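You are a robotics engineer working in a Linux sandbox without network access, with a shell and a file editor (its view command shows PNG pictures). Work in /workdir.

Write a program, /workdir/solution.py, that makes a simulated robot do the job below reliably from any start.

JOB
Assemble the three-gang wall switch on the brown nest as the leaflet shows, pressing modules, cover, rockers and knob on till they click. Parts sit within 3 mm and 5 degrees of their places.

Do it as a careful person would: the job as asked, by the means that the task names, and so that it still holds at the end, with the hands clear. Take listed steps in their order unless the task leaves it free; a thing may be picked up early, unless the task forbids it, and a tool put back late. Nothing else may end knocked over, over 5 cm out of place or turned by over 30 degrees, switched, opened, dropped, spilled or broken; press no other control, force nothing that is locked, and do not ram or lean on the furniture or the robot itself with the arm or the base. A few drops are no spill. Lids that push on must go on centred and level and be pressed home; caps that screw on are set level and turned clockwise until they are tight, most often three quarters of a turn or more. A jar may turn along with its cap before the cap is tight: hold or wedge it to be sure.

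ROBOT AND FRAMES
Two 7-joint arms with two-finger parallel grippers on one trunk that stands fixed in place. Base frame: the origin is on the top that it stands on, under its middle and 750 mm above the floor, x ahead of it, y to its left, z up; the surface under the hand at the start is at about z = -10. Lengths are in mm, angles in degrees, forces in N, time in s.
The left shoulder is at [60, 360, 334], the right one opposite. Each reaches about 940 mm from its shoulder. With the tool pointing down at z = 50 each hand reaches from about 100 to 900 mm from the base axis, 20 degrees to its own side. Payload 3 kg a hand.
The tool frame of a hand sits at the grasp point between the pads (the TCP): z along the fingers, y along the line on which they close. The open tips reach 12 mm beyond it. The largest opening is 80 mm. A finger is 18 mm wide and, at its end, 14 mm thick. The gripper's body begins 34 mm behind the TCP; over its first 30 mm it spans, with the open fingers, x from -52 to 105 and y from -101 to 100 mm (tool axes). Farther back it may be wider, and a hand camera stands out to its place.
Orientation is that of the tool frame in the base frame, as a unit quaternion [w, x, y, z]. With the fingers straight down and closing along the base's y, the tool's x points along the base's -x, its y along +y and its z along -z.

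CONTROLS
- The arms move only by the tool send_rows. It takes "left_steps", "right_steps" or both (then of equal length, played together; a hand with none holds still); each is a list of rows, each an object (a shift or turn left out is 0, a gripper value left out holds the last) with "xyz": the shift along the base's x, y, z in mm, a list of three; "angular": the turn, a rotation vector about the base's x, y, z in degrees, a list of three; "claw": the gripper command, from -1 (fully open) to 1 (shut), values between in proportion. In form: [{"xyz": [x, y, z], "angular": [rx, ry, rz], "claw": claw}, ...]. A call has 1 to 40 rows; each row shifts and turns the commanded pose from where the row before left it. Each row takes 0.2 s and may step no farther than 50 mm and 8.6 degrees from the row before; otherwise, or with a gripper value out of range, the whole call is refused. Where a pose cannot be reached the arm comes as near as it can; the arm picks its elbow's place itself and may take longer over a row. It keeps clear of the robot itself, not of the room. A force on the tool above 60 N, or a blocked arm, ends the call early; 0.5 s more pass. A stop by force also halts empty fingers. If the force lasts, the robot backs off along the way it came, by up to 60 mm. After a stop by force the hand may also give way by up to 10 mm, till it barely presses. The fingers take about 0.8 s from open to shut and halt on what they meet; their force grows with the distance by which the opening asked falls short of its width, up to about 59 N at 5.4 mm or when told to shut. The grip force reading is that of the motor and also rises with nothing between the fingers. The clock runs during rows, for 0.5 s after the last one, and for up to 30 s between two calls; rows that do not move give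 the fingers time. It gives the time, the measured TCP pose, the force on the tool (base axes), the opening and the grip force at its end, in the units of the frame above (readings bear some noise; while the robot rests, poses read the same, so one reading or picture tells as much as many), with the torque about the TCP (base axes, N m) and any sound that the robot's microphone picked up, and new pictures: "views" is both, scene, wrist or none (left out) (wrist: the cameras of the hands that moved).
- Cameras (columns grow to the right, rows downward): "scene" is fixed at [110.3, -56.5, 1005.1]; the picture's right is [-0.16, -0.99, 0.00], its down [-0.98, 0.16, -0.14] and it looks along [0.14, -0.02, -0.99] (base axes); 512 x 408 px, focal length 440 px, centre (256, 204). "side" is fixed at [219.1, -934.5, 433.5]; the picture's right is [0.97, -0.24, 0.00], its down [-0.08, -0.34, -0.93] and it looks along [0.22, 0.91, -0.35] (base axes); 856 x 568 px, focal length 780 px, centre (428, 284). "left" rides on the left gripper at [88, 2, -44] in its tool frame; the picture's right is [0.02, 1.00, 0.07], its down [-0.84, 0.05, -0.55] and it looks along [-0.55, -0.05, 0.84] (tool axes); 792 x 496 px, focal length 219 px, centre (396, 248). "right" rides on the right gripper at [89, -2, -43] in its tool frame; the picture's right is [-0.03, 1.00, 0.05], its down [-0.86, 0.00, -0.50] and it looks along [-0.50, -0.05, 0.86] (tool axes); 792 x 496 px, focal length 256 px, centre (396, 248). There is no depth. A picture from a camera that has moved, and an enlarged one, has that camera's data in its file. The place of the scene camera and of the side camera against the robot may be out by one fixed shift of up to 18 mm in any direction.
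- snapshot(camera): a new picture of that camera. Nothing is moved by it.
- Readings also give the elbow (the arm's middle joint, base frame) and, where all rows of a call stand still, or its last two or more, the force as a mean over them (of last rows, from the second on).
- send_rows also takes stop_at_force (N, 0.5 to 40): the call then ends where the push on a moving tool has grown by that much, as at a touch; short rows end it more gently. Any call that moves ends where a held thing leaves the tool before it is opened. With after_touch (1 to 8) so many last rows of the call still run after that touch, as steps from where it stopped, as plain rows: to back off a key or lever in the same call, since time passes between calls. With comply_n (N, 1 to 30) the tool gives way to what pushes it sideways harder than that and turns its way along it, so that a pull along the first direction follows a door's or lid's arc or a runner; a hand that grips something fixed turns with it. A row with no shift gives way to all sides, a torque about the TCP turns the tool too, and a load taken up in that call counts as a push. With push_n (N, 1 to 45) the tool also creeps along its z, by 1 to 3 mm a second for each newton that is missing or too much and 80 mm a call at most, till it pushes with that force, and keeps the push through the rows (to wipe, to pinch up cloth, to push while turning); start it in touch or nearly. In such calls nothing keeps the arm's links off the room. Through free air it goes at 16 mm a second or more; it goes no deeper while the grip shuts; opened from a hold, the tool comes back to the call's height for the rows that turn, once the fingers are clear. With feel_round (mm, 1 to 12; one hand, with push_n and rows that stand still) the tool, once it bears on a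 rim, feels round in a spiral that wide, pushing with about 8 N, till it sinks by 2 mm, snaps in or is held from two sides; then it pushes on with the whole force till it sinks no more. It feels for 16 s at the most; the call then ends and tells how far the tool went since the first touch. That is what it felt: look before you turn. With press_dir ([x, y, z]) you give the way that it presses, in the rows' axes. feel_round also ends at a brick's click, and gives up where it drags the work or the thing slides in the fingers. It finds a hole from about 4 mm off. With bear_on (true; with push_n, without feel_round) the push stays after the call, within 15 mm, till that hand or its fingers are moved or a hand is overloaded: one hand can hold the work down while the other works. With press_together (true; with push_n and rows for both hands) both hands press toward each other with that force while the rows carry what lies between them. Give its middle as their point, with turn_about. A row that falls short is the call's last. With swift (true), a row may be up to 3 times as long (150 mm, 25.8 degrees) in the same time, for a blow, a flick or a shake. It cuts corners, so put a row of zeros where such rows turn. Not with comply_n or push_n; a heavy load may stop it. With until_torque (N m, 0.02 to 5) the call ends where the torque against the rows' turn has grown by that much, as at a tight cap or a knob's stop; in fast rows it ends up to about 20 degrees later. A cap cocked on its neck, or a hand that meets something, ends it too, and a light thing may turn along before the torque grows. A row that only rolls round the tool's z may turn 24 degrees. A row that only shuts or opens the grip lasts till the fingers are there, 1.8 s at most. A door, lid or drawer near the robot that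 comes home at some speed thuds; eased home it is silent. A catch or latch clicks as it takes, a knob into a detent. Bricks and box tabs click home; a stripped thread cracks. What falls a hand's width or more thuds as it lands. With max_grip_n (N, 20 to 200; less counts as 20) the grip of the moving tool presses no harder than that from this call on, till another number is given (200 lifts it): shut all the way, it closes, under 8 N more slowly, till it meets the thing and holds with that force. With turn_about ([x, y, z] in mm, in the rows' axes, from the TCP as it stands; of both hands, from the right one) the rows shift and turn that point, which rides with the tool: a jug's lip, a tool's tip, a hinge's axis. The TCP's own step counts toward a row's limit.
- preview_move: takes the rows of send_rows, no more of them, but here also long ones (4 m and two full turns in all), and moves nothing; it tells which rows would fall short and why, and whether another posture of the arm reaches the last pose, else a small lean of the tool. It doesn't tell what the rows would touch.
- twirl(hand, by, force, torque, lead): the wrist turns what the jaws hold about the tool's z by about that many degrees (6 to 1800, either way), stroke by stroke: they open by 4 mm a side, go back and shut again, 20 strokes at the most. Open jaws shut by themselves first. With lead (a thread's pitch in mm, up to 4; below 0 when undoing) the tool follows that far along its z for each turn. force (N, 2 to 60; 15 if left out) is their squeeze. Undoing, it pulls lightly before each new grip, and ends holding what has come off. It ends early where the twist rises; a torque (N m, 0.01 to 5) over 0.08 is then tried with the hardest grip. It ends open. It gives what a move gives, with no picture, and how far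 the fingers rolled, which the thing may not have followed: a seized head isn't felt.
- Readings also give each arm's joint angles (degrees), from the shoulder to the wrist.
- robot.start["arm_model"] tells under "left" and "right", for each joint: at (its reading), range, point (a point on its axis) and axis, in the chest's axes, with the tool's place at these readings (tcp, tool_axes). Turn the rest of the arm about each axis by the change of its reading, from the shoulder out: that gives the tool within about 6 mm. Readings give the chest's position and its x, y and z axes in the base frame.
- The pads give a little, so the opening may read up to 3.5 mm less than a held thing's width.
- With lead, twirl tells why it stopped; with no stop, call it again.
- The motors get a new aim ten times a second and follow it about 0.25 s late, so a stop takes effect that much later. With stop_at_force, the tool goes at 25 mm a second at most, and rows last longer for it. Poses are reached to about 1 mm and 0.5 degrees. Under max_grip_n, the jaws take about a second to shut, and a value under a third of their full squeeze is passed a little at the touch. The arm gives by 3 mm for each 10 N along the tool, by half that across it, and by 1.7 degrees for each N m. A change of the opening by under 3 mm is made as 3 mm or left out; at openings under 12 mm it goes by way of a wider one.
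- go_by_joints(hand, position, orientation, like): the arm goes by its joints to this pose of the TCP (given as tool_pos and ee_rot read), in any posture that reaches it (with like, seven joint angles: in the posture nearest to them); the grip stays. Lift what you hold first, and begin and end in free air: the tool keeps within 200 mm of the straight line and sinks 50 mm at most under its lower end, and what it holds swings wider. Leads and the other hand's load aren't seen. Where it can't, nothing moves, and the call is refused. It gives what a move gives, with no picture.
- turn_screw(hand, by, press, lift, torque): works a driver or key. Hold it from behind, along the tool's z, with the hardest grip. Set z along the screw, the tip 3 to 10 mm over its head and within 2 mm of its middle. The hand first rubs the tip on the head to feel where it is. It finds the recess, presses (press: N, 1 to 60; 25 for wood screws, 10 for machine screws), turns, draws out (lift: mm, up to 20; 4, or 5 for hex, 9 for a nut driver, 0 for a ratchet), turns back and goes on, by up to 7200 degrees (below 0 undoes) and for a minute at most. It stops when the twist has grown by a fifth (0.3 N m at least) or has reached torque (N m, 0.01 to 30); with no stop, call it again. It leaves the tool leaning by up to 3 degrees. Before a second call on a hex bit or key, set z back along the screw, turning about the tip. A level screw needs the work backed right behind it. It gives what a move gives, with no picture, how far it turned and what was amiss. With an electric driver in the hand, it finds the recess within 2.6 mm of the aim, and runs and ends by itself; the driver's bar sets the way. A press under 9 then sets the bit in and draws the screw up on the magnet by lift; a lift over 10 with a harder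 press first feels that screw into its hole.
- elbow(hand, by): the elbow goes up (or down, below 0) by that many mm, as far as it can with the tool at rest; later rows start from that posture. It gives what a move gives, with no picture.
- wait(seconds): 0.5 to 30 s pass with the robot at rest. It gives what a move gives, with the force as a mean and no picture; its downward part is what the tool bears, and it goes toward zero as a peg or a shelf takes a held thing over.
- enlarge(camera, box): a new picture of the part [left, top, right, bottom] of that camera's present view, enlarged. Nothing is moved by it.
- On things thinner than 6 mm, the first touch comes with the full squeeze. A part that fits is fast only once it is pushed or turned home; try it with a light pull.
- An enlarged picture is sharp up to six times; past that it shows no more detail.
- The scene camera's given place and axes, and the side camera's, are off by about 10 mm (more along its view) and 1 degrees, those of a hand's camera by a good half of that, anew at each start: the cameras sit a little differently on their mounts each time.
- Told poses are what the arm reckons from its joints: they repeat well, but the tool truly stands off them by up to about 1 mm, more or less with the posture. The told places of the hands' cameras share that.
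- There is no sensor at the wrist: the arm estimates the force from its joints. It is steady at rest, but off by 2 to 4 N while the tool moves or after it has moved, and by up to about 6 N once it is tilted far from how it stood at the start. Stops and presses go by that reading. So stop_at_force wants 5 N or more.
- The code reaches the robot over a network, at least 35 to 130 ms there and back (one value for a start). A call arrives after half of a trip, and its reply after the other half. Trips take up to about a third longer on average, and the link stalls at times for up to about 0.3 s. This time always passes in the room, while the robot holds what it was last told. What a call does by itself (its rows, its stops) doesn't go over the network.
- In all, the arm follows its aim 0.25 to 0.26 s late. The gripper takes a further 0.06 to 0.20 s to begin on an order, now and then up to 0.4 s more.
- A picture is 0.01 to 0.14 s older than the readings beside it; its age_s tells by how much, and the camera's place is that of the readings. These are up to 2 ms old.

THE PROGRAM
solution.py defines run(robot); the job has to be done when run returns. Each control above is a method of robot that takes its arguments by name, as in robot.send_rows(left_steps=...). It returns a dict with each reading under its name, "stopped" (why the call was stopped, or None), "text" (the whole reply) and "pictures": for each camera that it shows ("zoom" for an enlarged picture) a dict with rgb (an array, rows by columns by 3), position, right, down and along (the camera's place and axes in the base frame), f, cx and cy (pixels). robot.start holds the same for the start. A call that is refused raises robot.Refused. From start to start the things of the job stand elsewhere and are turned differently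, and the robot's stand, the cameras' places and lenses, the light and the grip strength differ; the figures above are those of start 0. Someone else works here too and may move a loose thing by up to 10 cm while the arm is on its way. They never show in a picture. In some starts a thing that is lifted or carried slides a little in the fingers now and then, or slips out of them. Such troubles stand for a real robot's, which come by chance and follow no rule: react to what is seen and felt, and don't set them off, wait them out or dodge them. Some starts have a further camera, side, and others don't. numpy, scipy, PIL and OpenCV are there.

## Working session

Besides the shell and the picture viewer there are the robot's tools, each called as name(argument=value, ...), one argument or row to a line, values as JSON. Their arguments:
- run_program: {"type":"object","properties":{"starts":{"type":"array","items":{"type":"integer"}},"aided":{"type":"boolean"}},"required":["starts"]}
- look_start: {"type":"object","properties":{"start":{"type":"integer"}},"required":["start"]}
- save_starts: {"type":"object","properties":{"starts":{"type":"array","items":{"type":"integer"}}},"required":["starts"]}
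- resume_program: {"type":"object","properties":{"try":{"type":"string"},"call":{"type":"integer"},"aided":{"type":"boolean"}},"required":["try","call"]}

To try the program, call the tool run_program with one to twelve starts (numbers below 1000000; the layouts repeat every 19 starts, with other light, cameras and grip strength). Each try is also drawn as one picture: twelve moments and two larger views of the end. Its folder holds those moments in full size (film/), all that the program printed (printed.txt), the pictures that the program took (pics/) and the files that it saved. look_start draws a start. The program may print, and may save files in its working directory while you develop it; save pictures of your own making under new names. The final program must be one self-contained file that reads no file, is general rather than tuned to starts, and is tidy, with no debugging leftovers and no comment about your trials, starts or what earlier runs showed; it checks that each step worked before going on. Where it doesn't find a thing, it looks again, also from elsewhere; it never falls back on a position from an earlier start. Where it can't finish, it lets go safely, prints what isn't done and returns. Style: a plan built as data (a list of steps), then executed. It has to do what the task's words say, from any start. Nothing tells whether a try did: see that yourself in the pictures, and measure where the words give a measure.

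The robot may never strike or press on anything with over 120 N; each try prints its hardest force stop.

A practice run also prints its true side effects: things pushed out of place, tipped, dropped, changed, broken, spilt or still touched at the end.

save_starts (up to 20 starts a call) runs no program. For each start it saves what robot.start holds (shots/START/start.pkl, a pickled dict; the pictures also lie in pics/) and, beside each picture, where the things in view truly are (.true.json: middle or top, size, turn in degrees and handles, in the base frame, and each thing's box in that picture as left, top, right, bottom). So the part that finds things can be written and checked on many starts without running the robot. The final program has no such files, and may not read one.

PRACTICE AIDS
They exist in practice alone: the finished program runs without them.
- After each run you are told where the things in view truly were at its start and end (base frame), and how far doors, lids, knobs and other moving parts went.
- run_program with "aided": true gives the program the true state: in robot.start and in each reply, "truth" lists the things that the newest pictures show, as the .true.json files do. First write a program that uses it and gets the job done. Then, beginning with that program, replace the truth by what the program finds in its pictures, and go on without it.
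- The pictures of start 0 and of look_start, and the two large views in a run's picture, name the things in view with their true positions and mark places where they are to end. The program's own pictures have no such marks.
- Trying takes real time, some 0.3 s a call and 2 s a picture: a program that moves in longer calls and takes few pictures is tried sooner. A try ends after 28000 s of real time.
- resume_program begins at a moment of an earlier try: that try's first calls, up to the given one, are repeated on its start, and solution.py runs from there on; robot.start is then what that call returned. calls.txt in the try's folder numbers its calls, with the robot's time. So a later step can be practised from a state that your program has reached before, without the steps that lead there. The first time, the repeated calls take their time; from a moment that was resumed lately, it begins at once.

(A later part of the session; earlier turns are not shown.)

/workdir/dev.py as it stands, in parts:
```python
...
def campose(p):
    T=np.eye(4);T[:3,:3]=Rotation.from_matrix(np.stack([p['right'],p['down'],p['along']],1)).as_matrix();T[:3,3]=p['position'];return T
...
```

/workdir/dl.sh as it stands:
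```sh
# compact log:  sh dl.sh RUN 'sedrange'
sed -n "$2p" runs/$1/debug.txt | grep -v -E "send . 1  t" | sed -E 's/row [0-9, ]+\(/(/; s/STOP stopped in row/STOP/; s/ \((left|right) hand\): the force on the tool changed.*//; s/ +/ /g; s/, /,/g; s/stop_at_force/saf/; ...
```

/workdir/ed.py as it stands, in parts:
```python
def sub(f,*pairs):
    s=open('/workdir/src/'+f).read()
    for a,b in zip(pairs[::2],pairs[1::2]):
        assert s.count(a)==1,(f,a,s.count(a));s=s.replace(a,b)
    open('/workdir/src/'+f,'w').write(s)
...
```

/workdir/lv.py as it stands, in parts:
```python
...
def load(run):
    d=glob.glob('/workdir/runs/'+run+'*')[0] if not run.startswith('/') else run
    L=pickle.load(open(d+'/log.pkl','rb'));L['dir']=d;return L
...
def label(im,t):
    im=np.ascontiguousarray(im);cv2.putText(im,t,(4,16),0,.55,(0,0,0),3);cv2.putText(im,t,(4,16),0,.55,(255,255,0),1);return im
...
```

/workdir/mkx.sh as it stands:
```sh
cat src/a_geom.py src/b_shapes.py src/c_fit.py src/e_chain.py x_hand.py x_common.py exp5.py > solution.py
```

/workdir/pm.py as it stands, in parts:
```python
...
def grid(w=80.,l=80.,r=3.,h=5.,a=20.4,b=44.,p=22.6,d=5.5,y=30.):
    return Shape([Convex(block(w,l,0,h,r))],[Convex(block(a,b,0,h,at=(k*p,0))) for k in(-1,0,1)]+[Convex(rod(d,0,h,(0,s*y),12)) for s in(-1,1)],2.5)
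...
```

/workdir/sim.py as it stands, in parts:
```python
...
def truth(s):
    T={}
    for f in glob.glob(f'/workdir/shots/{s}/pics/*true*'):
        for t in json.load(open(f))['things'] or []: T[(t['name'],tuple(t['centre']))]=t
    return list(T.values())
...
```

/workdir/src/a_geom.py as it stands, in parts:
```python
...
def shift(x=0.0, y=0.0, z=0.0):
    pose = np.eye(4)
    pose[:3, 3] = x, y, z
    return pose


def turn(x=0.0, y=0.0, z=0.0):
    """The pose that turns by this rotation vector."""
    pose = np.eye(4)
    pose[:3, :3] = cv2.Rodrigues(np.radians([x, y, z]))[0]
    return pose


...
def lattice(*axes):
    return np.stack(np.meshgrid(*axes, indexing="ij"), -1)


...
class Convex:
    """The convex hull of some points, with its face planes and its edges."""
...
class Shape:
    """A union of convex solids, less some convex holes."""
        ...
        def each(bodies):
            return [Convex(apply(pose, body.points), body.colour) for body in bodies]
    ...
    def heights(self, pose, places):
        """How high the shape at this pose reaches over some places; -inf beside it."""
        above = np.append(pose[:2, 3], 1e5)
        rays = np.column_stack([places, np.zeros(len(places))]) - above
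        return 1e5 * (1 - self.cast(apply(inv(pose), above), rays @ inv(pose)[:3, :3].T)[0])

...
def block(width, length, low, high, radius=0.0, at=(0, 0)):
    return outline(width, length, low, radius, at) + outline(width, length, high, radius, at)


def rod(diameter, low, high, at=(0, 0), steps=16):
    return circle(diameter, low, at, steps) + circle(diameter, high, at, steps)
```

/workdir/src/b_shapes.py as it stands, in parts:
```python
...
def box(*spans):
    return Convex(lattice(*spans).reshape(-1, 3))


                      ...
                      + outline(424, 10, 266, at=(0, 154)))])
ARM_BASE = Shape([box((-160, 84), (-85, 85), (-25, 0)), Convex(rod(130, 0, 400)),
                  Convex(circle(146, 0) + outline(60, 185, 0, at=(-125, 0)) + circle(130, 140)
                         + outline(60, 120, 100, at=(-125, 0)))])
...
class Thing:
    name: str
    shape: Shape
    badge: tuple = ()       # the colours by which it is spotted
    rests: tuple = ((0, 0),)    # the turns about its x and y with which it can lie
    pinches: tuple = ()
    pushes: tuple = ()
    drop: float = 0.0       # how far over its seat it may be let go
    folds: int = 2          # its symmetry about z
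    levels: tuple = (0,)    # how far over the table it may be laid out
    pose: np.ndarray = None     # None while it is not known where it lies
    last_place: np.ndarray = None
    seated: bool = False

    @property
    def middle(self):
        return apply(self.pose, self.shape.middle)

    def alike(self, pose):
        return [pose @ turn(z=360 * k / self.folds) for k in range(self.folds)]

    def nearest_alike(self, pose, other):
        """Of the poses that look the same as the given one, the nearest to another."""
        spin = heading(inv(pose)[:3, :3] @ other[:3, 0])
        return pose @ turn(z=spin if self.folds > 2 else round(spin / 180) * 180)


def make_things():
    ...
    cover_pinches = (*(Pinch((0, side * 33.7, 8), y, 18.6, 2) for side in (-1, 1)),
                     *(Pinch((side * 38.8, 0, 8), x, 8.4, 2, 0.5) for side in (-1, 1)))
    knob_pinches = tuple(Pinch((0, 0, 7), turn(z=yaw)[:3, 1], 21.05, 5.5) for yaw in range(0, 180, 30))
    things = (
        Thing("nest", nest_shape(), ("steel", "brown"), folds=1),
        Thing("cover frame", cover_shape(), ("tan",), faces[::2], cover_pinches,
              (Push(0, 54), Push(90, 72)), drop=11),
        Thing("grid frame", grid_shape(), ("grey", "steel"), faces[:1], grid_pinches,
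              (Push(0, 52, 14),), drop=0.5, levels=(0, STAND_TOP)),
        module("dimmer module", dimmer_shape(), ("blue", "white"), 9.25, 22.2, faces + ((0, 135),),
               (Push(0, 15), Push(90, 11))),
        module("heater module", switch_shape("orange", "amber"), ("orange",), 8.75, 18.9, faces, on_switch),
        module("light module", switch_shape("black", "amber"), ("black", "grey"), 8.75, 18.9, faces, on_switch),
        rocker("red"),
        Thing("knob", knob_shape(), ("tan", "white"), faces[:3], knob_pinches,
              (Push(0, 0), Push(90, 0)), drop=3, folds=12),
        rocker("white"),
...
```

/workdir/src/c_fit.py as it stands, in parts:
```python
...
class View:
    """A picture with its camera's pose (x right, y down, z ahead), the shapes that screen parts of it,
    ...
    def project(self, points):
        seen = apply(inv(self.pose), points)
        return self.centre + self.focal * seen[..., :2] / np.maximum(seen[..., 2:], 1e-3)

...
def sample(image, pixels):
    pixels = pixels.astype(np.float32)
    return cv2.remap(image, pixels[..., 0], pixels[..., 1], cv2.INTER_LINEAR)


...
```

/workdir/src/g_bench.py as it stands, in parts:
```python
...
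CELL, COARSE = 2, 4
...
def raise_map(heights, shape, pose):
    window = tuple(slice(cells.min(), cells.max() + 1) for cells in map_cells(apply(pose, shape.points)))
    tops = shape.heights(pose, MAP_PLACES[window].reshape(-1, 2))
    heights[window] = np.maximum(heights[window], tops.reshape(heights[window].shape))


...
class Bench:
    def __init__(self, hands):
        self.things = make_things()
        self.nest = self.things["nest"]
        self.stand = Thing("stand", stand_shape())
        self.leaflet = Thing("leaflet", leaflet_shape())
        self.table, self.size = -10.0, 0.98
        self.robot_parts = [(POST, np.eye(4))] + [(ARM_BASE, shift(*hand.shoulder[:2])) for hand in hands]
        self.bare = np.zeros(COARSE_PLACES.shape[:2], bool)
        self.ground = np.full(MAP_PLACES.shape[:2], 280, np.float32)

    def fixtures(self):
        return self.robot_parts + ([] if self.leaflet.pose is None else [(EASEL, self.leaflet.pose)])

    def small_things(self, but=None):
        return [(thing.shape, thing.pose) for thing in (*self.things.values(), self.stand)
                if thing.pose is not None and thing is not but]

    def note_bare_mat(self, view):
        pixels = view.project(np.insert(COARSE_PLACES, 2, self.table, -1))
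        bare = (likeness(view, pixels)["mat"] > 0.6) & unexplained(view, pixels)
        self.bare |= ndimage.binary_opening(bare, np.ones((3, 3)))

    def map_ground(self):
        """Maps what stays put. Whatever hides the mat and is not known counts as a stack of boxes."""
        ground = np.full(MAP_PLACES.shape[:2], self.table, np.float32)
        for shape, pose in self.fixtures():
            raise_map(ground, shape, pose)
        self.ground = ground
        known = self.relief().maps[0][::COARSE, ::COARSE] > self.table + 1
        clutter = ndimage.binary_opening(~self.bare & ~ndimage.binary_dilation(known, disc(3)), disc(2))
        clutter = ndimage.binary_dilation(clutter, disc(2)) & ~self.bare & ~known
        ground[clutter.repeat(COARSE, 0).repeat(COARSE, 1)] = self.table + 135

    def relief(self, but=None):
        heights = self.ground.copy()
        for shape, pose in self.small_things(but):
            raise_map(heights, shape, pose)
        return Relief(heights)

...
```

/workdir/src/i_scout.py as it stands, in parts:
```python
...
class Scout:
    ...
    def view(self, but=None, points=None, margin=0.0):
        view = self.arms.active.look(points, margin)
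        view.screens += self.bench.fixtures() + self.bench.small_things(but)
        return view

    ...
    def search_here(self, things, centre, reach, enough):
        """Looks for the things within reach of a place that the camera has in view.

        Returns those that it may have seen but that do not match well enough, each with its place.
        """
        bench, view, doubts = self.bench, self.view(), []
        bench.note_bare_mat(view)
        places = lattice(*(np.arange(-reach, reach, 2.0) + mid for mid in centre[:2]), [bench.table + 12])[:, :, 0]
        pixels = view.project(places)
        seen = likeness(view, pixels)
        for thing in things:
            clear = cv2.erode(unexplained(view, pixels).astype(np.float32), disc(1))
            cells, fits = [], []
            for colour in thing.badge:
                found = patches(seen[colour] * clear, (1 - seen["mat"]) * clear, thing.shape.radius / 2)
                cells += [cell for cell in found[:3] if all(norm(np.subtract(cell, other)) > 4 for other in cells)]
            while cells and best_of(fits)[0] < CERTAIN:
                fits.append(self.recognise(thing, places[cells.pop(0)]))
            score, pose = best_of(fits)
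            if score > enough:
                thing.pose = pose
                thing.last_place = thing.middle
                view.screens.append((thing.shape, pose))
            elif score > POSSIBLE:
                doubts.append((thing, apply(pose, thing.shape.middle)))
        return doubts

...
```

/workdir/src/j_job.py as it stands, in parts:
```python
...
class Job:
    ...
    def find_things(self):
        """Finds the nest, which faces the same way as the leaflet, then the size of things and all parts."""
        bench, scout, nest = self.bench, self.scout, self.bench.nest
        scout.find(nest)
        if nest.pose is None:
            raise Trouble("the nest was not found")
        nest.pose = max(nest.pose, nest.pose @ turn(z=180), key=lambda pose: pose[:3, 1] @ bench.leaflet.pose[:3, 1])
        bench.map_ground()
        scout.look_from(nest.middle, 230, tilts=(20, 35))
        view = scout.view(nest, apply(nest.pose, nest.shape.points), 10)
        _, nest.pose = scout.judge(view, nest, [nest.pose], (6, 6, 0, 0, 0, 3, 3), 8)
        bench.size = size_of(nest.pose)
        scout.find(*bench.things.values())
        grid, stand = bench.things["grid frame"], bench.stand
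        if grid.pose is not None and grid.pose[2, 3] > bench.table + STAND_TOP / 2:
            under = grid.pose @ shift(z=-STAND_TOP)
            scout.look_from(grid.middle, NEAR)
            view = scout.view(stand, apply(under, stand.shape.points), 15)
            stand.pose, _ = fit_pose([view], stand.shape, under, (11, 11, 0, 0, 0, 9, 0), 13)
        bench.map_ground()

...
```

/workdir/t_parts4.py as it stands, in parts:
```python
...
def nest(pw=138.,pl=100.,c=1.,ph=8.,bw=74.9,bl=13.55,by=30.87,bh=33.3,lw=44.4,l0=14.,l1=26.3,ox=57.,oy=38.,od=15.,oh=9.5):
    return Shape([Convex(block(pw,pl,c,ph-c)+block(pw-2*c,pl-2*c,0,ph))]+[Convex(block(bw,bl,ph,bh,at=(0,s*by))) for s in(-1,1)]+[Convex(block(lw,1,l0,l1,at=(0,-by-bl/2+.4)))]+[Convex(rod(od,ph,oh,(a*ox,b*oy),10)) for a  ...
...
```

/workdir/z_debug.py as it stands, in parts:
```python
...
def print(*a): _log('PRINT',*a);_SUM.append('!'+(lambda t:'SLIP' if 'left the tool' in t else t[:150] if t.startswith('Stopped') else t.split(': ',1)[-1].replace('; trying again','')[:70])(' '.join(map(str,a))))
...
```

```bash
cd /workdir && sh dl.sh 025_start3 '/TABLE/,/PRINT/' 200 | grep -v "^ *[0-9]* [lr] [0-9]" | grep -E "grid|FOUND|stand|preview|PRINT|nest"| head -40; echo; sh dl.sh 025_start5 '/MOVE heater module left seat/,/nest does not look/' | head -150
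```

```text
 29 recognise nest v15 0.66 fit#8 q0.68 [346.3 9.8 -8.9] yaw-269.4 tilt0.0 d [-1.2 1.7 0. ]
 31 find_things nest v16 0.53 fit#10 q0.55 [347.1 10.3 -8.9] yaw-89.5 tilt0.0 d [0.8 0.5 0. ]
 37 recognise grid frame v19 0.18 fit#15 q0.25 [ 674.1 -423.1 -9. ] yaw-224.1 tilt0.0 d [-2.1 1.2 -0.1]
 38 recognise grid frame v20 0.00
 39 recognise grid frame v21 0.33 fit#23 q0.48 [ 115.9 -299. -8.9] yaw-0.1 tilt0.0 d [-0.9 -0.9 0. ]
 40 recognise grid frame v22 0.00
 40 recognise grid frame v23 0.00
 64 recognise grid frame v39 0.39 fit#86 q0.50 [ 120.7 -298.7 -8.9] yaw-180.1 tilt0.0 d [ 3.5 -1.5 0. ]
 65 recognise grid frame v40 0.00
 66 recognise grid frame v41 0.28 fit#87 q0.50 [ 120.5 -420. -9. ] yaw89.9 tilt0.0 d [-0. 1.1 -0. ]
 67 recognise grid frame v42 0.00
 82 FOUND nest [347.1 10.3 -8.9] yaw-89.5 tilt0.0
 82 FOUND cover frame [178.6 108. -5.5] yaw64.2 tilt0.0
 82 FOUND grid frame [ 120.7 -298.7 -8.9] yaw-180.1 tilt0.0
 82 FOUND dimmer [ 266.4 -182.5 2.6] yaw-166.1 tilt87.0
 82 FOUND heater [ 354.1 -116.9 4.6] yaw-192.3 tilt87.0
 82 FOUND light [ 388. -208.6 3. ] yaw18.3 tilt87.0
 82 FOUND red rocker [ 269.2 -374.2 -7.8] yaw-228.4 tilt0.0
 82 FOUND knob [ 163.3 -208.2 -8.4] yaw-1.4 tilt0.0
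 82 FOUND white rocker [ 429.9 -143.5 -6.2] yaw-197.7 tilt0.0
 82 PRINT grid frame: no hand can take the grid frame from where it lies; trying again

 245 MOVE heater left seat cost 1.1 w45 take [366.7 68.3 23.9] yaw-148 tilt0 put [342.8 -63.7 42.9] yaw-90 tilt0 21
 247 l 22 t312 [366.6,67.0,62.3] F [-0.8,-0.1,0.4] w 34.0 q [-16 26 50 147 -53 25 -66] 
 248 l 2 t313 [366.6,66.9,62.2] F [-0.8,0.0,0.4] w 51.0 
 248 check heater v64 0.65 fit#194 q0.78 [368.7 69.1 17. ] yaw32.3 tilt0.1 d [2.1 0.8 0.1]
 249 check heater v64 0.65
 249 l 2 t315 [367.9,69.0,42.9] F [0.3,1.3,-0.8] w 51.0 
 250 l 5 saf: 7 t317 [369.0,69.4,23.8] F [-0.5,0.3,0.9] w 51.0 
 251 l 2 t318 [368.9,69.5,23.9] F [-0.5,0.5,1.0] w 44.7 
 253 l 13 t322 [342.4,-63.5,81.7] F [1.3,-0.7,0.5] w 44.7 q [ 10 28 42 133 -38 31 -7] 
 254 fit#197 v65 heater q0.71 [-0.7 0.1 0.2 0.4 0.1 0. 0. ]
 254 fit#198 v65 dimmer q0.55 [ 0.3 -0.1 0.3 0. 0. -0. 0. ]
 255 l 2 t323 [343.3,-63.1,82.8] F [1.4,-1.5,0.7] w 44.7 
 256 l 5 saf: 8 t325 [343.2,-62.4,62.9] F [-0.8,0.0,0.5] w 44.7 
 257 fit#199 v66 heater q0.70 [-0.1 -0. 0. -0.1 -0. -0. 0. ]
 257 fit#200 v66 dimmer q0.56 [0.1 0.4 0.6 0. 0. 0. 0. ]
 258 l 4 t326 [343.1,-62.3,60.6] F [-0.3,0.2,0.4] w 44.7 
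 258 l 4 t328 [343.4,-62.2,59.7] F [-0.6,0.2,0.7] w 44.7 
 259 l 4 t329 [343.1,-62.3,58.4] F [-0.7,0.1,1.1] w 44.7 
 260 l 4 t331 [343.3,-62.3,56.4] F [-0.8,-0.2,0.8] w 44.7 
 261 l 4 t332 [343.2,-62.5,55.3] F [-0.7,-0.3,0.6] w 44.7 
 262 l 4 t334 [343.2,-62.5,53.0] F [-0.8,-0.5,0.9] w 44.7 
 263 l 4 t335 [343.2,-62.5,52.0] F [-1.2,-0.1,1.6] w 44.7 
 264 l 4 t336 [343.2,-62.3,49.7] F [-1.0,0.2,1.8] w 44.7 
 265 l 2 t338 [343.2,-62.3,49.7] F [-1.0,0.2,2.0] w 50.7 
 266 l 2 t339 [342.5,-62.2,79.8] F [-0.9,-0.5,-0.5] w 50.7 
 266 fit#201 v67 heater q0.84 [ 0.2 0.1 -0. -0.2 0.2 -0.3 0. ]
 266 fit#202 v67 heater q0.21 [-1.7 -0.8 -2. -5.8 1.4 -1.4 0. ]
 266 fit#203 v67 heater q0.84 [ 0.1 0.1 -5.8 -0.2 -0.1 -0.3 0. ]
 266 fit#204 v67 dimmer q0.57 [ 0.3 -0.1 0. 0. 0. -0. 0. ]
 267 l 4 t341 [343.5,-63.3,91.4] F [-0.8,-0.1,-0.7] w 50.7 
 268 l 2 t344 [343.6,-63.3,91.2] F [-0.8,0.0,-0.8] w 9.4 
 269 l 7 saf: 6 t346 [343.5,-63.2,63.9] F [-1.3,-0.8,1.6] w 9.4 
 270 l 4 t347 [343.7,-63.1,62.9] F [-1.1,-1.0,1.3] w 9.4 
 270 l 4 t348 [343.8,-63.4,61.0] F [-1.0,-0.4,1.5] w 9.4 
 271 l 4 t350 [343.6,-63.2,59.9] F [-0.8,-0.4,1.4] w 9.4 
 271 l 4 t351 [343.6,-63.4,57.8] F [-1.2,-0.2,1.2] w 9.4 
 273 l 4 t354 [344.0,-63.7,56.8] F [-1.8,1.0,7.1] w 9.4 
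 274 l 4 t355 [343.9,-63.8,56.8] F [-0.3,1.2,9.2] w 9.4 
 276 l 4 t356 [344.1,-64.1,56.8] F [-1.1,3.4,14.6] w 9.4 
 277 l 4 t358 [344.1,-64.1,56.8] F [-1.9,2.3,19.2] w 9.4 
 279 l 4 t359 [344.1,-64.1,56.8] F [-2.6,3.3,22.1] w 9.4 
 280 l 4 t361 [344.1,-64.2,56.7] F [-3.5,4.7,27.6] w 9.4 
 281 l 4 t362 [344.2,-64.2,56.7] F [-3.9,5.7,30.4] w 9.4 
 283 l 4 t363 [344.2,-64.2,56.7] F [-4.7,4.6,35.2] w 9.4 
 284 l 4 t365 [344.2,-64.2,56.7] F [-5.3,5.3,38.2] w 9.4 
 286 l 4 t366 [344.3,-64.4,57.0] F [-3.6,3.8,42.5] w 9.4 
 287 l 4 t368 [344.3,-64.4,56.9] F [-4.6,5.3,48.0] w 9.4 
 288 l 4 t369 [344.3,-64.4,56.9] F [-4.8,6.2,50.9] w 9.4 
 290 l 3 t371 [343.0,-61.0,83.6] F [0.3,-0.5,-1.2] w 9.4 
 291 fit#205 v68 heater q0.87 [-0. 0.5 -0.3 0.1 0.1 -0.3 0. ]
 291 fit#206 v68 heater q0.29 [-0. -6.3 -9.3 3.1 0.3 -0.5 0. ]
 291 fit#207 v68 heater q0.87 [ 0.1 0.3 -0.2 0.3 -0.1 -0.1 0. ]
 291 fit#208 v68 dimmer q0.56 [ 0.2 0.2 -0.5 0. 0. -0.1 0. ]
 292 l 4 t373 [343.9,-63.2,90.9] F [-0.9,-0.5,-1.6] w 9.4 
 293 l 7 saf: 6 t375 [343.2,-63.2,63.8] F [-0.2,-0.7,1.8] w 9.4 
 293 l 4 t376 [343.0,-63.1,61.5] F [0.0,-0.4,1.2] w 9.4 
 294 l 4 t378 [343.2,-63.1,60.3] F [0.4,-0.3,1.4] w 9.4 
 294 l 4 t379 [343.1,-63.2,58.3] F [0.5,0.2,1.9] w 9.4 
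 295 l 4 t381 [343.1,-63.3,57.8] F [0.6,0.1,1.7] w 9.4 
 296 l 4 t382 [343.4,-63.5,57.4] F [0.0,0.8,6.8] w 9.4 
 297 l 4 t383 [343.5,-63.8,57.4] F [-0.9,1.7,9.5] w 9.4 
 299 l 4 t385 [343.8,-64.3,56.9] F [-1.3,2.8,12.1] w 9.6 
 300 l 4 t386 [343.8,-64.3,56.9] F [-2.3,2.2,16.9] w 9.6 
 302 l 4 t388 [343.8,-64.4,56.9] F [-1.1,3.5,22.1] w 9.6 
 303 l 4 t389 [343.8,-64.4,56.9] F [-1.4,4.3,24.7] w 9.6 
 305 l 4 t390 [343.7,-64.4,56.8] F [-2.2,3.2,29.5] w 9.6 
 306 l 4 t392 [343.7,-64.4,56.8] F [-2.7,4.0,32.2] w 9.6 
 308 l 4 t393 [343.7,-64.4,56.8] F [-3.3,2.9,37.1] w 9.6 
 309 l 4 t395 [343.7,-64.4,56.8] F [-4.2,4.7,42.7] w 9.6 
 311 l 4 t396 [343.7,-64.4,56.8] F [-4.7,5.3,45.4] w 9.6 
 312 l 4 t398 [343.7,-64.4,56.8] F [-3.0,3.2,49.4] w 9.6 
 314 l 4 t399 [343.7,-64.4,56.7] F [-3.3,4.0,52.2] w 9.6 
 315 l 3 t400 [342.4,-59.5,80.8] F [-0.7,0.7,0.1] w 9.4 
 316 fit#209 v69 heater q0.78 [-0.8 -0.1 0.6 -0.4 0.1 0.1 0. ]
 316 fit#210 v69 heater q0.30 [-0.8 -7.4 -8.7 3.7 0.3 -0.1 0. ]
 316 fit#211 v69 heater q0.78 [-0.6 -0.4 0.4 -0.5 0. 0.3 0. ]
 316 fit#212 v69 dimmer q0.56 [-0.4 -0.1 0.6 0. 0. 0. 0. ]
 317 l 4 t402 [342.6,-63.8,92.0] F [-0.2,0.6,0.8] w 9.4 
 317 l 7 saf: 6 t404 [343.5,-62.8,63.8] F [-1.3,0.6,0.3] w 9.4 
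 318 l 4 t407 [343.3,-63.5,62.8] F [-0.8,1.6,0.3] w 9.4 
 319 l 4 t408 [343.0,-63.8,60.8] F [-1.1,1.4,0.1] w 9.4 
 319 l 4 t409 [343.0,-63.8,59.9] F [-1.2,0.9,0.3] w 9.4 
 320 l 4 t411 [343.2,-63.8,57.7] F [-1.0,0.6,0.6] w 9.4 
 321 l 4 t412 [343.3,-64.0,57.2] F [-1.0,1.0,3.5] w 9.4 
 322 l 4 t414 [343.2,-64.3,57.0] F [0.5,1.9,8.6] w 9.3 
 324 l 4 t415 [343.3,-64.3,57.0] F [-1.8,0.9,11.2] w 9.4 
 326 l 4 t416 [343.5,-64.4,57.0] F [-2.8,2.6,16.8] w 9.6 
 327 l 4 t418 [343.6,-64.5,57.0] F [-3.1,3.4,19.7] w 9.6 
 328 l 4 t419 [343.6,-64.7,56.9] F [-1.8,4.4,24.6] w 9.6 
 330 l 4 t421 [343.7,-64.8,56.9] F [-2.4,5.4,27.7] w 9.6 
 331 l 4 t422 [343.7,-64.8,56.9] F [-3.2,7.1,33.3] w 9.6 
 333 l 4 t424 [343.9,-64.8,57.0] F [-4.1,6.1,38.1] w 9.6 
 334 l 4 t425 [344.0,-64.8,57.0] F [-4.4,6.7,40.7] w 9.6 
 336 l 4 t426 [344.1,-64.8,57.0] F [-5.4,5.7,45.5] w 9.6 
 337 l 4 t428 [344.1,-64.8,56.9] F [-3.4,5.7,47.6] w 9.6 
 338 l 4 t429 [344.1,-64.8,56.9] F [-4.3,7.4,53.2] w 9.6 
 340 l 3 t430 [342.6,-60.8,81.6] F [-0.4,-0.2,-0.8] w 9.4 
 340 fit#213 v70 heater q0.87 [-0.4 0.2 -0.4 0.1 0.1 -0.2 0. ]
 340 fit#214 v70 heater q0.16 [ 0.8 -0.5 -4.6 15.8 0.4 -1. 0. ]
 340 fit#215 v70 heater q0.87 [-0. 0.3 -0.4 0.5 -0.1 -0.3 0. ]
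 340 fit#216 v70 dimmer q0.56 [ 0.1 -0. -0.4 0. 0. -0.1 0. ]
 340 PRINT The heater sits in its place,but no click was heard.
 340 DONE heater
 344 l 32 t438 [249.0,619.6,380.3] F [-0.6,-0.4,-0.5] w 9.4 q [-60 -44 5 151 4 73 -12] 
 344 MOVE light right seat cost 4.0 w45 take [ 354.6 -313.9 14.3] yaw-250 tilt48 put [343.1 -16.3 42.9] yaw-90 tilt-39 23
 347 r 24 t444 [354.9,-312.2,50.7] F [0.2,-1.8,-0.1] w 30.4 q [ 65 15 -35 161 -70 41 -13] 
 347 r 2 t446 [354.6,-314.5,52.8] F [0.1,-1.1,0.2] w 51.4 
 348 check light v71 0.54 fit#217 q0.68 [ 357.6 -320.2 9.7] yaw-249.8 tilt87.3 d [ 0.9 -0.4 -0.7]
 348 check light v71 0.55 fit#219 q0.68 [ 357.8 -320.5 9.6] yaw-249.8 tilt89.7 d [ 0. 0. -0.]
 349 r 2 t448 [355.0,-314.3,38.1] F [-0.6,-0.9,0.2] w 51.4 
 350 r 7 saf: 7 t450 [355.1,-314.2,13.7] F [0.5,-2.4,0.6] w 51.4 
 350 r 2 t451 [354.7,-314.3,13.8] F [0.2,-2.6,0.2] w 44.9 
 355 r 29 t458 [342.8,-16.9,82.3] F [-0.8,-2.2,-0.8] w 44.9 q [ 48 26 10 122 -26 69 -194] 
 356 fit#220 v72 light q0.74 [-0.5 -0.1 0.4 -0.2 1.5 -0. 0. ]
 357 fit#221 v72 heater q0.42 [-0.5 1.6 -0.5 0. 0. -0.6 0. ]
 357 r 2 t459 [343.1,-13.9,82.7] F [-0.4,-1.6,-0.7] w 44.9 
 359 r 6 saf: 8 t461 [343.0,-13.6,61.3] F [-0.2,-1.1,-0.2] w 44.9 
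 360 fit#222 v73 light q0.82 [ 0.1 0. -0.1 -0.1 -0.5 -0.2 0. ]
 360 fit#223 v73 heater q0.56 [ 0.4 -2.7 -0. 0. 0. 0.3 0. ]
 361 r 2 t462 [343.2,-17.0,62.9] F [-0.2,-0.7,-0.6] w 44.9 
 361 r 1 saf: 8 t463 [343.0,-17.1,62.6] F [0.1,-0.6,-0.1] w 44.9 
 362 fit#224 v74 light q0.72 [ 0.3 -0. 0.1 0.3 1.9 0.5 0. ]
 362 fit#225 v74 heater q0.55 [-0.2 -0.4 -0.3 0. 0. 0. 0. ]
 363 r 2 t464 [343.1,-16.6,62.4] F [0.6,-0.1,0.4] w 44.9 
 364 r 1 saf: 8 t465 [343.0,-17.1,62.6] F [0.6,1.2,0.3] w 44.9 
 365 fit#226 v75 light q0.80 [-0.4 0. -0. -0.3 -1.9 -0.5 0. ]
 365 fit#227 v75 heater q0.52 [-0.2 -0.1 -0.1 0. 0. -0.1 0. ]
 366 r 2 t466 [343.1,-17.5,62.8] F [0.3,-0.2,-0.2] w 44.9 
 367 r 1 saf: 8 t467 [342.7,-17.5,61.8] F [0.3,-0.3,0.2] w 44.9 
 368 fit#228 v76 light q0.76 [ 0.2 -0. 0.1 0. 1.7 0. 0. ]
 368 fit#229 v76 heater q0.54 [ 0. -0.3 0.2 0. 0. -0.1 0. ]
 369 r 2 t468 [342.3,-17.0,62.1] F [-0.1,0.7,-1.1] w 44.9 
 370 r 1 saf: 8 t469 [342.8,-17.3,63.3] F [0.4,1.3,-1.1] w 44.9 
 376 r 4 t475 [342.4,-17.5,62.7] F [-0.7,3.2,0.2] w 44.9 
 377 r 4 t476 [342.0,-17.2,60.7] F [-0.9,3.0,0.4] w 44.9 
 379 r 4 t478 [341.9,-17.0,59.4] F [-1.1,3.5,0.4] w 44.9 
 381 r 4 t479 [342.6,-16.8,57.7] F [-1.1,3.3,0.4] w 44.9 
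 383 r 4 t480 [342.5,-16.6,56.4] F [-1.4,3.0,1.7] w 44.9 
 385 r 4 t482 [342.5,-16.1,55.2] F [-0.8,4.7,1.5] w 44.9 
 386 r 4 t483 [342.1,-16.2,54.2] F [-1.1,4.7,2.9] w 44.9 
 388 r 4 t485 [341.9,-16.0,52.1] F [-0.8,4.8,1.8] w 44.9 
 390 r 4 t486 [341.9,-16.0,51.4] F [-0.6,4.8,2.0] w 44.9 
 392 r 2 t488 [341.9,-16.0,51.4] F [-1.0,-1.1,-0.8] w 50.9 
 392 r 2 t489 [342.2,-18.6,79.3] F [-0.6,-2.6,-1.9] w 50.9 
 393 fit#230 v77 light q0.16 [-0. 1. -0.4 -7.5 -1.3 0.2 0. ]
 393 fit#231 v77 light q0.76 [-2.3 1.1 -0.3 1.4 -7.8 1.3 0. ]
 393 fit#232 v77 light q0.71 [-1.5 -0.4 0. 1.4 -7.4 1.2 0. ]
 393 fit#233 v77 heater q0.42 [-2.9 -3.3 -1.5 0. 0. 1. 0. ]
 396 r 27 t495 [340.3,-25.8,88.3] F [-0.2,-0.7,-0.9] w 50.9 q [ 66 11 -15 149 9 20 -48] 
 397 r 2 t498 [340.3,-25.8,88.1] F [-0.2,-0.7,-0.9] w 10.2 
```

```bash
cd /workdir && python3 lv.py 025_start3 f23 f86 f87 v18 && python3 - <<'EOF'
import sys; sys.argv=['x']
from sim import *
for n in range(19):
    g={t['name']:t for t in truth(n)}
    print(n,g['grid frame']['yaw'],g['switch leaflet']['yaw'],end=' | ')
EOF
```

```text
0 -84.0 -82.0 | 1 -87.0 -89.0 | 2 -95.0 -87.0 | 3 -89.0 -86.0 | 4 -85.0 -90.0 | 5 -90.0 -91.0 | 6 -84.0 -93.0 | 7 -96.0 -94.0 | 8 -87.0 -89.0 | 9 -84.0 -81.0 | 10 -92.0 -96.0 | 11 -88.0 -68.0 | 12 -87.0 -92.0 | 13 -90.0 -94.0 | 14 -96.0 -105.0 | 15 -96.0 -87.0 | 16 -97.0 -93.0 | 17 -83.0 -90.0 | 18 -90.0 -93.0 | 
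```

View /workdir/v/l.png

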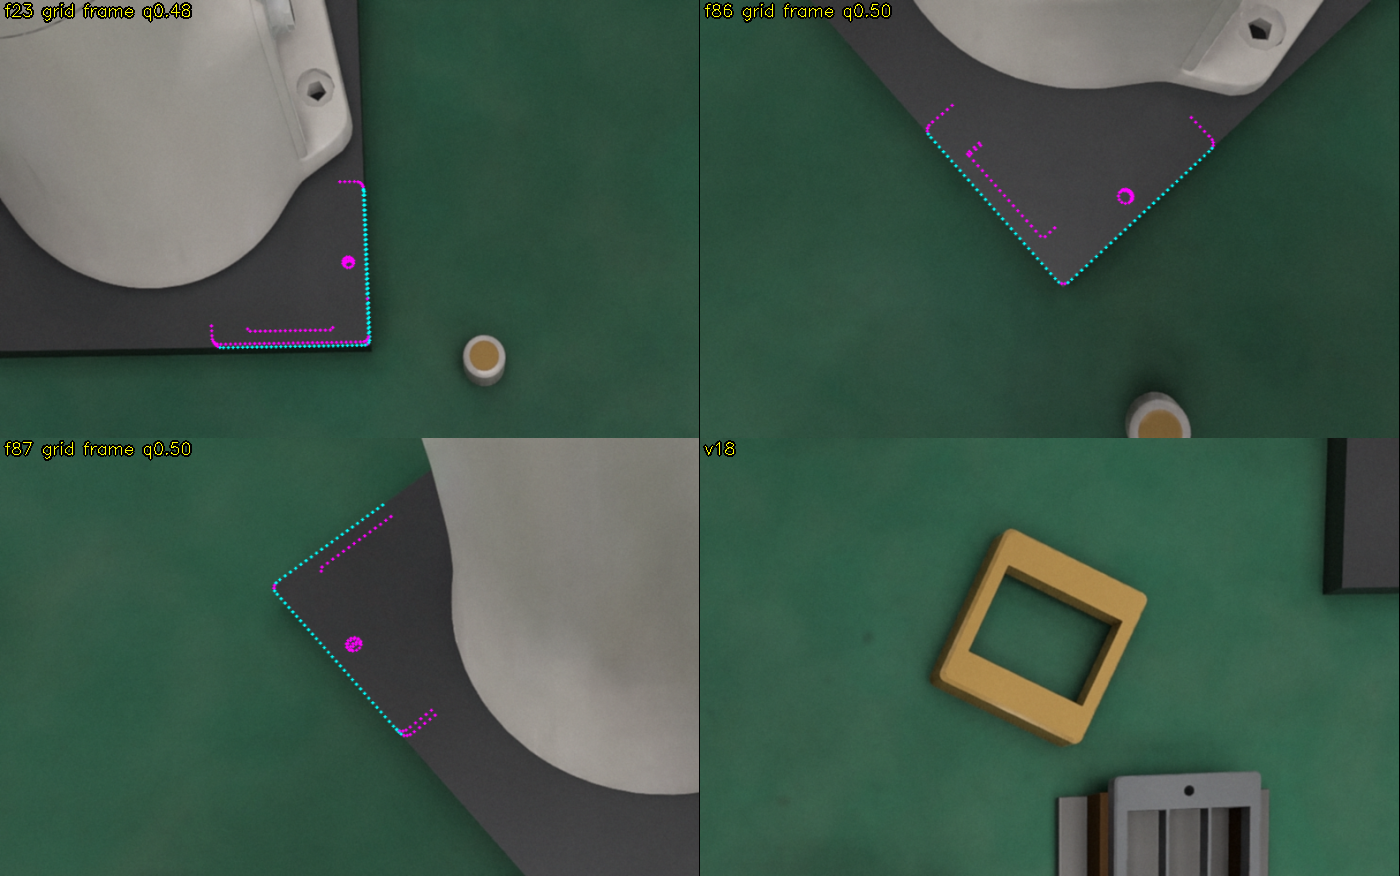

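```bash
cd /workdir && cat > t1.py <<'EOF'
from lv import *
ims=[]
for n in range(19):
    st=pickle.load(open(f'shots/{n}/start.pkl','rb'));p=st['pictures']['scene']
    V=View(p['rgb'],campose(p),p['f'],(p['cx']-.5,p['cy']-.5))
    P=lattice(np.arange(300,-140,-2.),np.arange(560,-560,-2.),[0.])[:,:,0]
    im=sample(V.rgb,V.project(P))
    sh=st['arm_model']['right']
    ims.append((im,'%d'%n))
S=np.zeros((220*7,560*3,3),np.uint8)
for i,(im,t) in enumerate(ims): S[i//3*220:i//3*220+220,i%3*560:i%3*560+560]=label(im,t)
cv2.imwrite('v/l.png',S[...,::-1])
EOF
python3 t1.py
```

```text
(no output)
```

View /workdir/v/l.png

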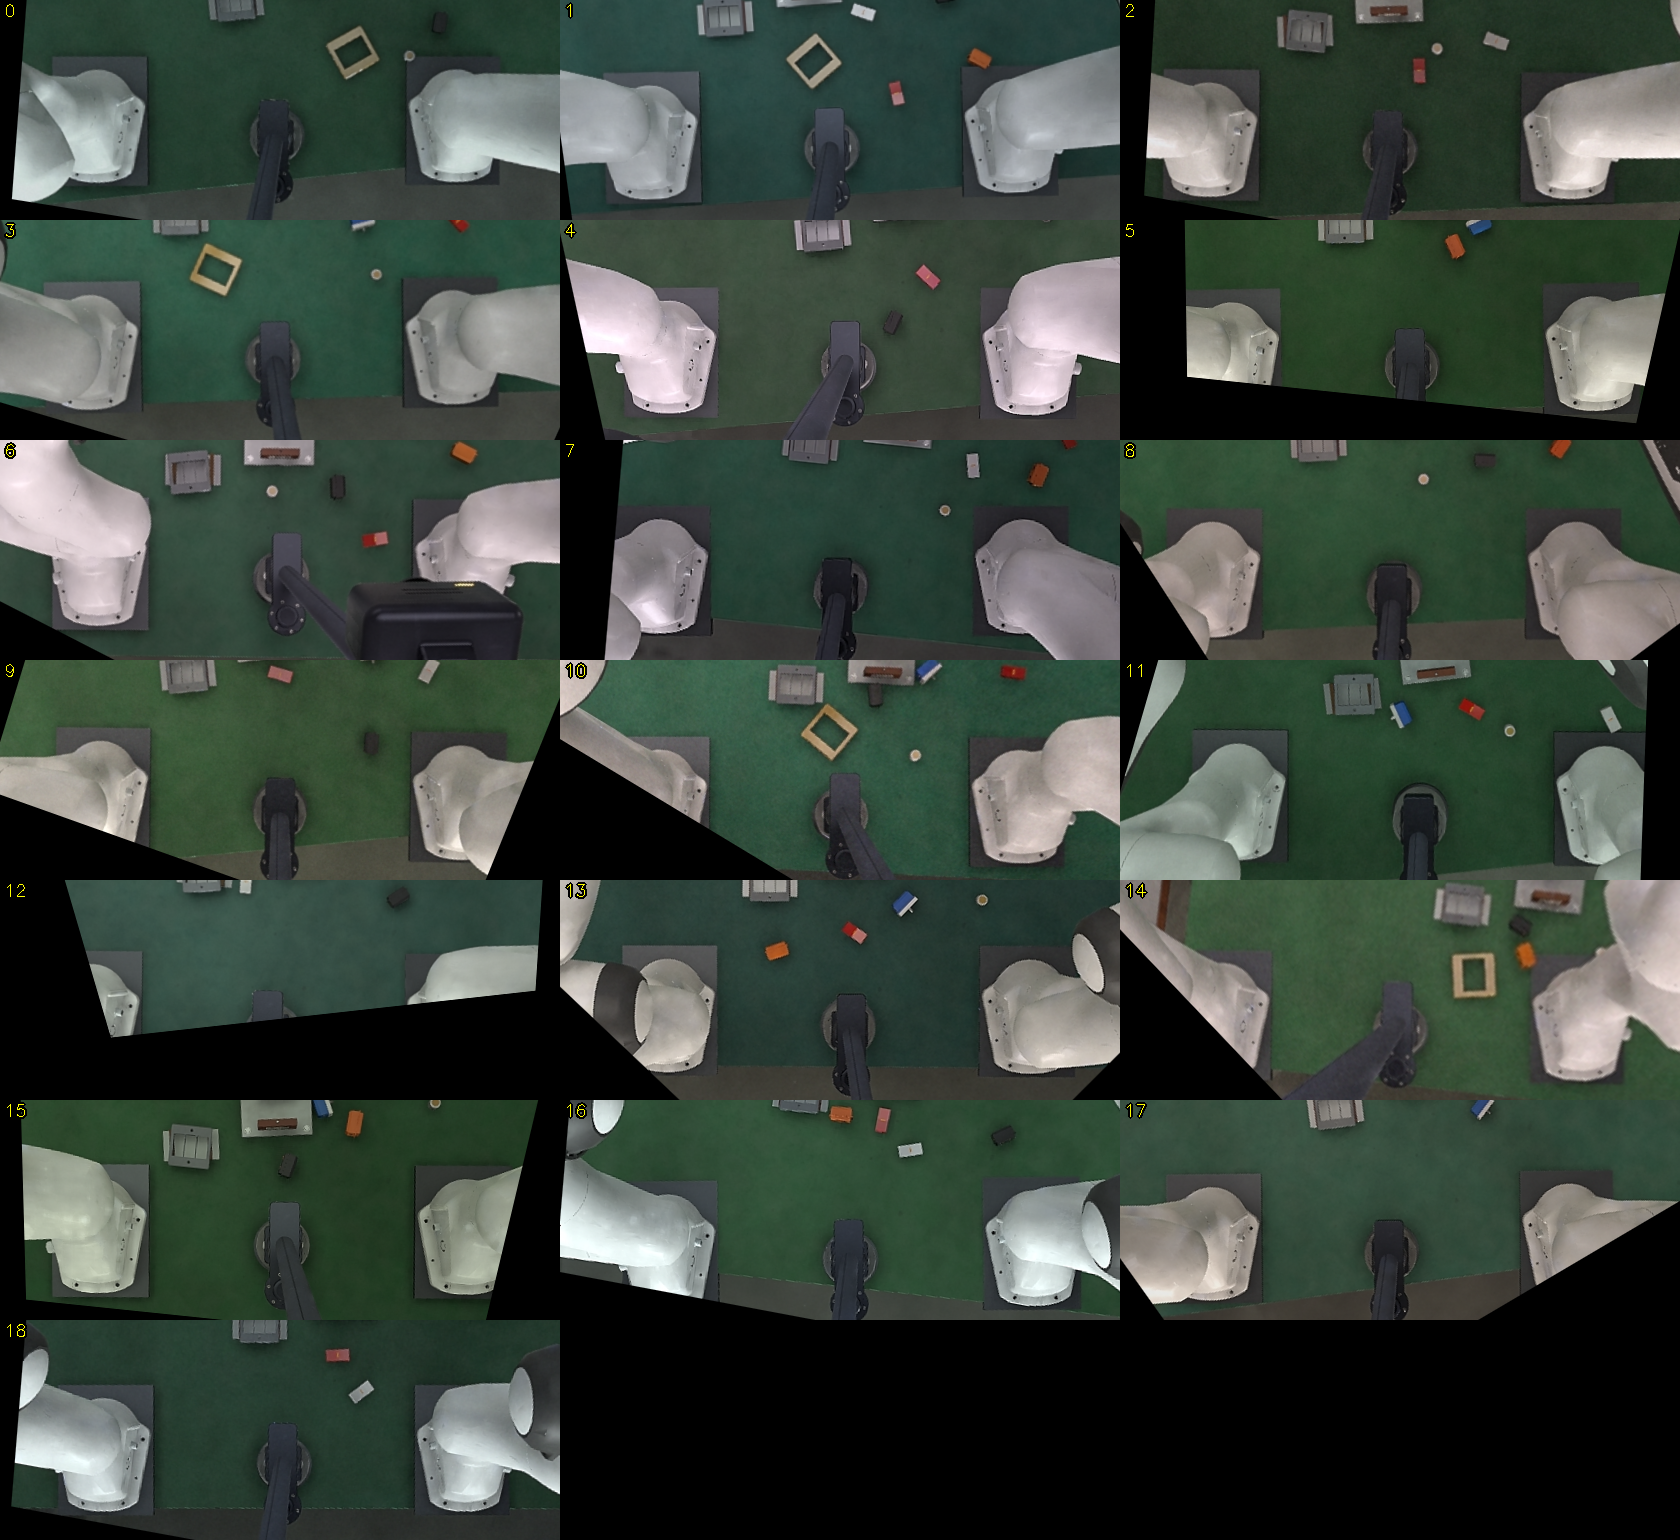

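```bash
cd /workdir && cat > e1.py <<'EOF'
from ed import *
sub('b_shapes.py','''ARM_BASE = Shape([box((-160, 84), (-85, 85), (-25, 0)), Convex(rod(130, 0, 400)),
''','''ARM_PLATE = Shape([Convex(block(258, 196, -25, 0, at=(-31, 0)), "grey")])
ARM_BASE = Shape([Convex(rod(130, -25, 400)),
''','drop=0.5, levels=','drop=0.5, folds=1, levels=',
"folds: int = 2          # its symmetry about z","folds: int = 2          # its symmetry about z; 1 if it has to keep facing the robot")
sub('g_bench.py','''        self.bare = np.zeros''','''        self.plates = [(ARM_PLATE, shift(*hand.shoulder[:2])) for hand in hands]
        self.bare = np.zeros''',
'''    def note_bare_mat(self''','''    def facing_front(self, pose):
        return max(pose, pose @ turn(z=180), key=lambda each: each[:3, 1] @ self.leaflet.pose[:3, 1])

    def note_bare_mat(self''',
'''        known = self.relief().maps[0][::COARSE, ::COARSE] > self.table + 1
''','''        heights = self.relief().maps[0]
        for shape, pose in self.plates:
            raise_map(heights, shape, shift(z=20) @ pose)
        known = heights[::COARSE, ::COARSE] > self.table + 1
''')
sub('i_scout.py','self.bench.fixtures() + self.bench.small_things(but)','self.bench.fixtures() + self.bench.plates + self.bench.small_things(but)',
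'''                thing.pose = pose
                thing.last''','''                thing.pose = pose if thing.folds > 1 else bench.facing_front(pose)
                thing.last''')
sub('j_job.py','''        nest.pose = max(nest.pose, nest.pose @ turn(z=180), key=lambda pose: pose[:3, 1] @ bench.leaflet.pose[:3, 1])
''','','Finds the nest, which faces the same way as the leaflet, then the size of things and all parts.','Finds the nest and by it the size of things, then all parts and the stand under the grid.')
EOF
python3 e1.py && sh mk.sh; cat src/e_chain.py; sed -n 1,207p src/a_geom.py | grep -E "^def |^class |    def |^import|^from"
```

```text
# ----------------------------------------------------------------------------------------------
# The arms' joints
# ----------------------------------------------------------------------------------------------


class Chain:
    """The kinematics of one arm. All methods work on many postures (rows of seven angles) at once."""

    def __init__(self, model, chest):
        self.at = np.array(model["at"])
        self.low, self.high = np.array(model["range"]).T
        self.points, self.axes = apply(chest, model["point"]), np.array(model["axis"]) @ chest[:3, :3].T
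        self.axes /= norm(self.axes)[:, None]
        self.tool = chest @ frame(model["tcp"], model["tool_axes"])
        self.skews = np.cross(np.eye(3), self.axes[:, None])
        self.seeds = np.array([[swing, 10, 0, 140, 0, 30, roll] for swing in range(-120, 121, 20)
                               for roll in np.linspace(self.low[6] + 20, self.high[6] - 20, 9)])
        self.seed_tools = self.state(self.seeds)[0]

    def state(self, postures):
        """The tool's pose, and a point on each joint's axis with that axis."""
        angles = np.radians(postures - self.at)[..., None, None]
        links = np.zeros((len(postures), 7, 4, 4)) + np.eye(4)
        links[..., :3, :3] += np.sin(angles) * self.skews + (1 - np.cos(angles)) * (self.skews @ self.skews)
        links[..., :3, 3] = self.points - (links[..., :3, :3] @ self.points[..., None])[..., 0]
        for joint in range(1, 7):
            links[:, joint] = links[:, joint - 1] @ links[:, joint]
        points, axes = ((links[..., :3, :3] @ each[..., None])[..., 0] for each in (self.points, self.axes))
        return links[:, 6] @ self.tool, points + links[..., :3, 3], axes

    def margin(self, postures):
        """How far the postures stay from the nearest joint limit."""
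        return np.minimum(postures - self.low, self.high - postures).min(-1)

    def approach(self, postures, goals, rounds):
        """The nearby postures that put the tool at the goals, and how far they miss them."""
        for left in range(rounds, -1, -1):
            tools, points, axes = self.state(postures)
            twist = Rotation.from_matrix(goals[..., :3, :3] @ tools[:, :3, :3].transpose(0, 2, 1)).as_rotvec()
            error = np.hstack([goals[..., :3, 3] - tools[:, :3, 3], 200 * twist])
            if not left:
                return postures, norm(error)
            rates = np.concatenate([np.cross(axes, tools[:, None, :3, 3] - points), 200 * axes], 2)
            room = np.minimum(postures - self.low, self.high - postures)
            used = rates * np.clip(room / 6, 0.02, 1)[..., None]
            push = np.linalg.solve(rates.transpose(0, 2, 1) @ used + 16 * np.eye(6), error[..., None])
            change = np.degrees(used @ push)[..., 0]
            change /= np.maximum(1, np.abs(change).max(1, keepdims=True) / 30)
            postures = np.clip(postures + change, self.low, self.high)

    def solve(self, goals):
        """Postures with the elbow up that put the tool at the goals, and how far they miss them."""
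        unlike = (((goals[:, None, :3] - self.seed_tools[:, :3]) * [0, 1, 0, 0.01]) ** 2).sum((2, 3))
        return self.approach(self.seeds[unlike.argmin(1)], goals, 12)

    def underside(self, postures):
        """Points around the lower half of the elbow, the forearm and the wrist."""
        _, points, axes = self.state(postures)
        elbow, wrist = points[:, 3], points[:, 4]
        centres = [*np.linspace(elbow, wrist, 6), wrist + 60 * axes[:, 5], wrist - 60 * axes[:, 5]]
        ball = np.array(circle(120, 0, steps=8) + circle(85, -42, steps=8) + [[0, 0, -60]])
        return (np.stack(centres, 1)[:, :, None] + ball).reshape(len(postures), -1, 3)


import itertools
from contextlib import suppress
from dataclasses import dataclass, replace
from functools import cached_property
import cv2
import numpy as np
from scipy import ndimage
from scipy.spatial import ConvexHull
from scipy.spatial.transform import Rotation
def shift(x=0.0, y=0.0, z=0.0):
def turn(x=0.0, y=0.0, z=0.0):
def grow(factor):
def frame(origin, axes):
def apply(pose, points):
def apply_each(poses, points):
def norm(vectors):
def turn_between(a, b):
def blend(a, b, share):
def nudge(pose, by):
def heading(vector):
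def size_of(pose):
def rigid(pose):
def pointing(position, yaw=0.0, tilt=0.0):
def lattice(*axes):
def disc(radius):
class Convex:
    def __init__(self, points, colour=None):
    def span(self, origin, rays, swell=0.0):
    def distance(self, points):
class Shape:
    def __init__(self, solids, holes=(), spacing=1.5):
    def moved(self, pose):
        def each(bodies):
    def cast(self, origin, rays):
    def heights(self, pose, places):
    def resting(self, attitude, place, level):
    def edge_samples(self):
def outline(width, length, z, radius=0.0, at=(0, 0), steps=4):
def circle(diameter, z, at=(0, 0), steps=16):
def block(width, length, low, high, radius=0.0, at=(0, 0)):
def rod(diameter, low, high, at=(0, 0), steps=16):
```

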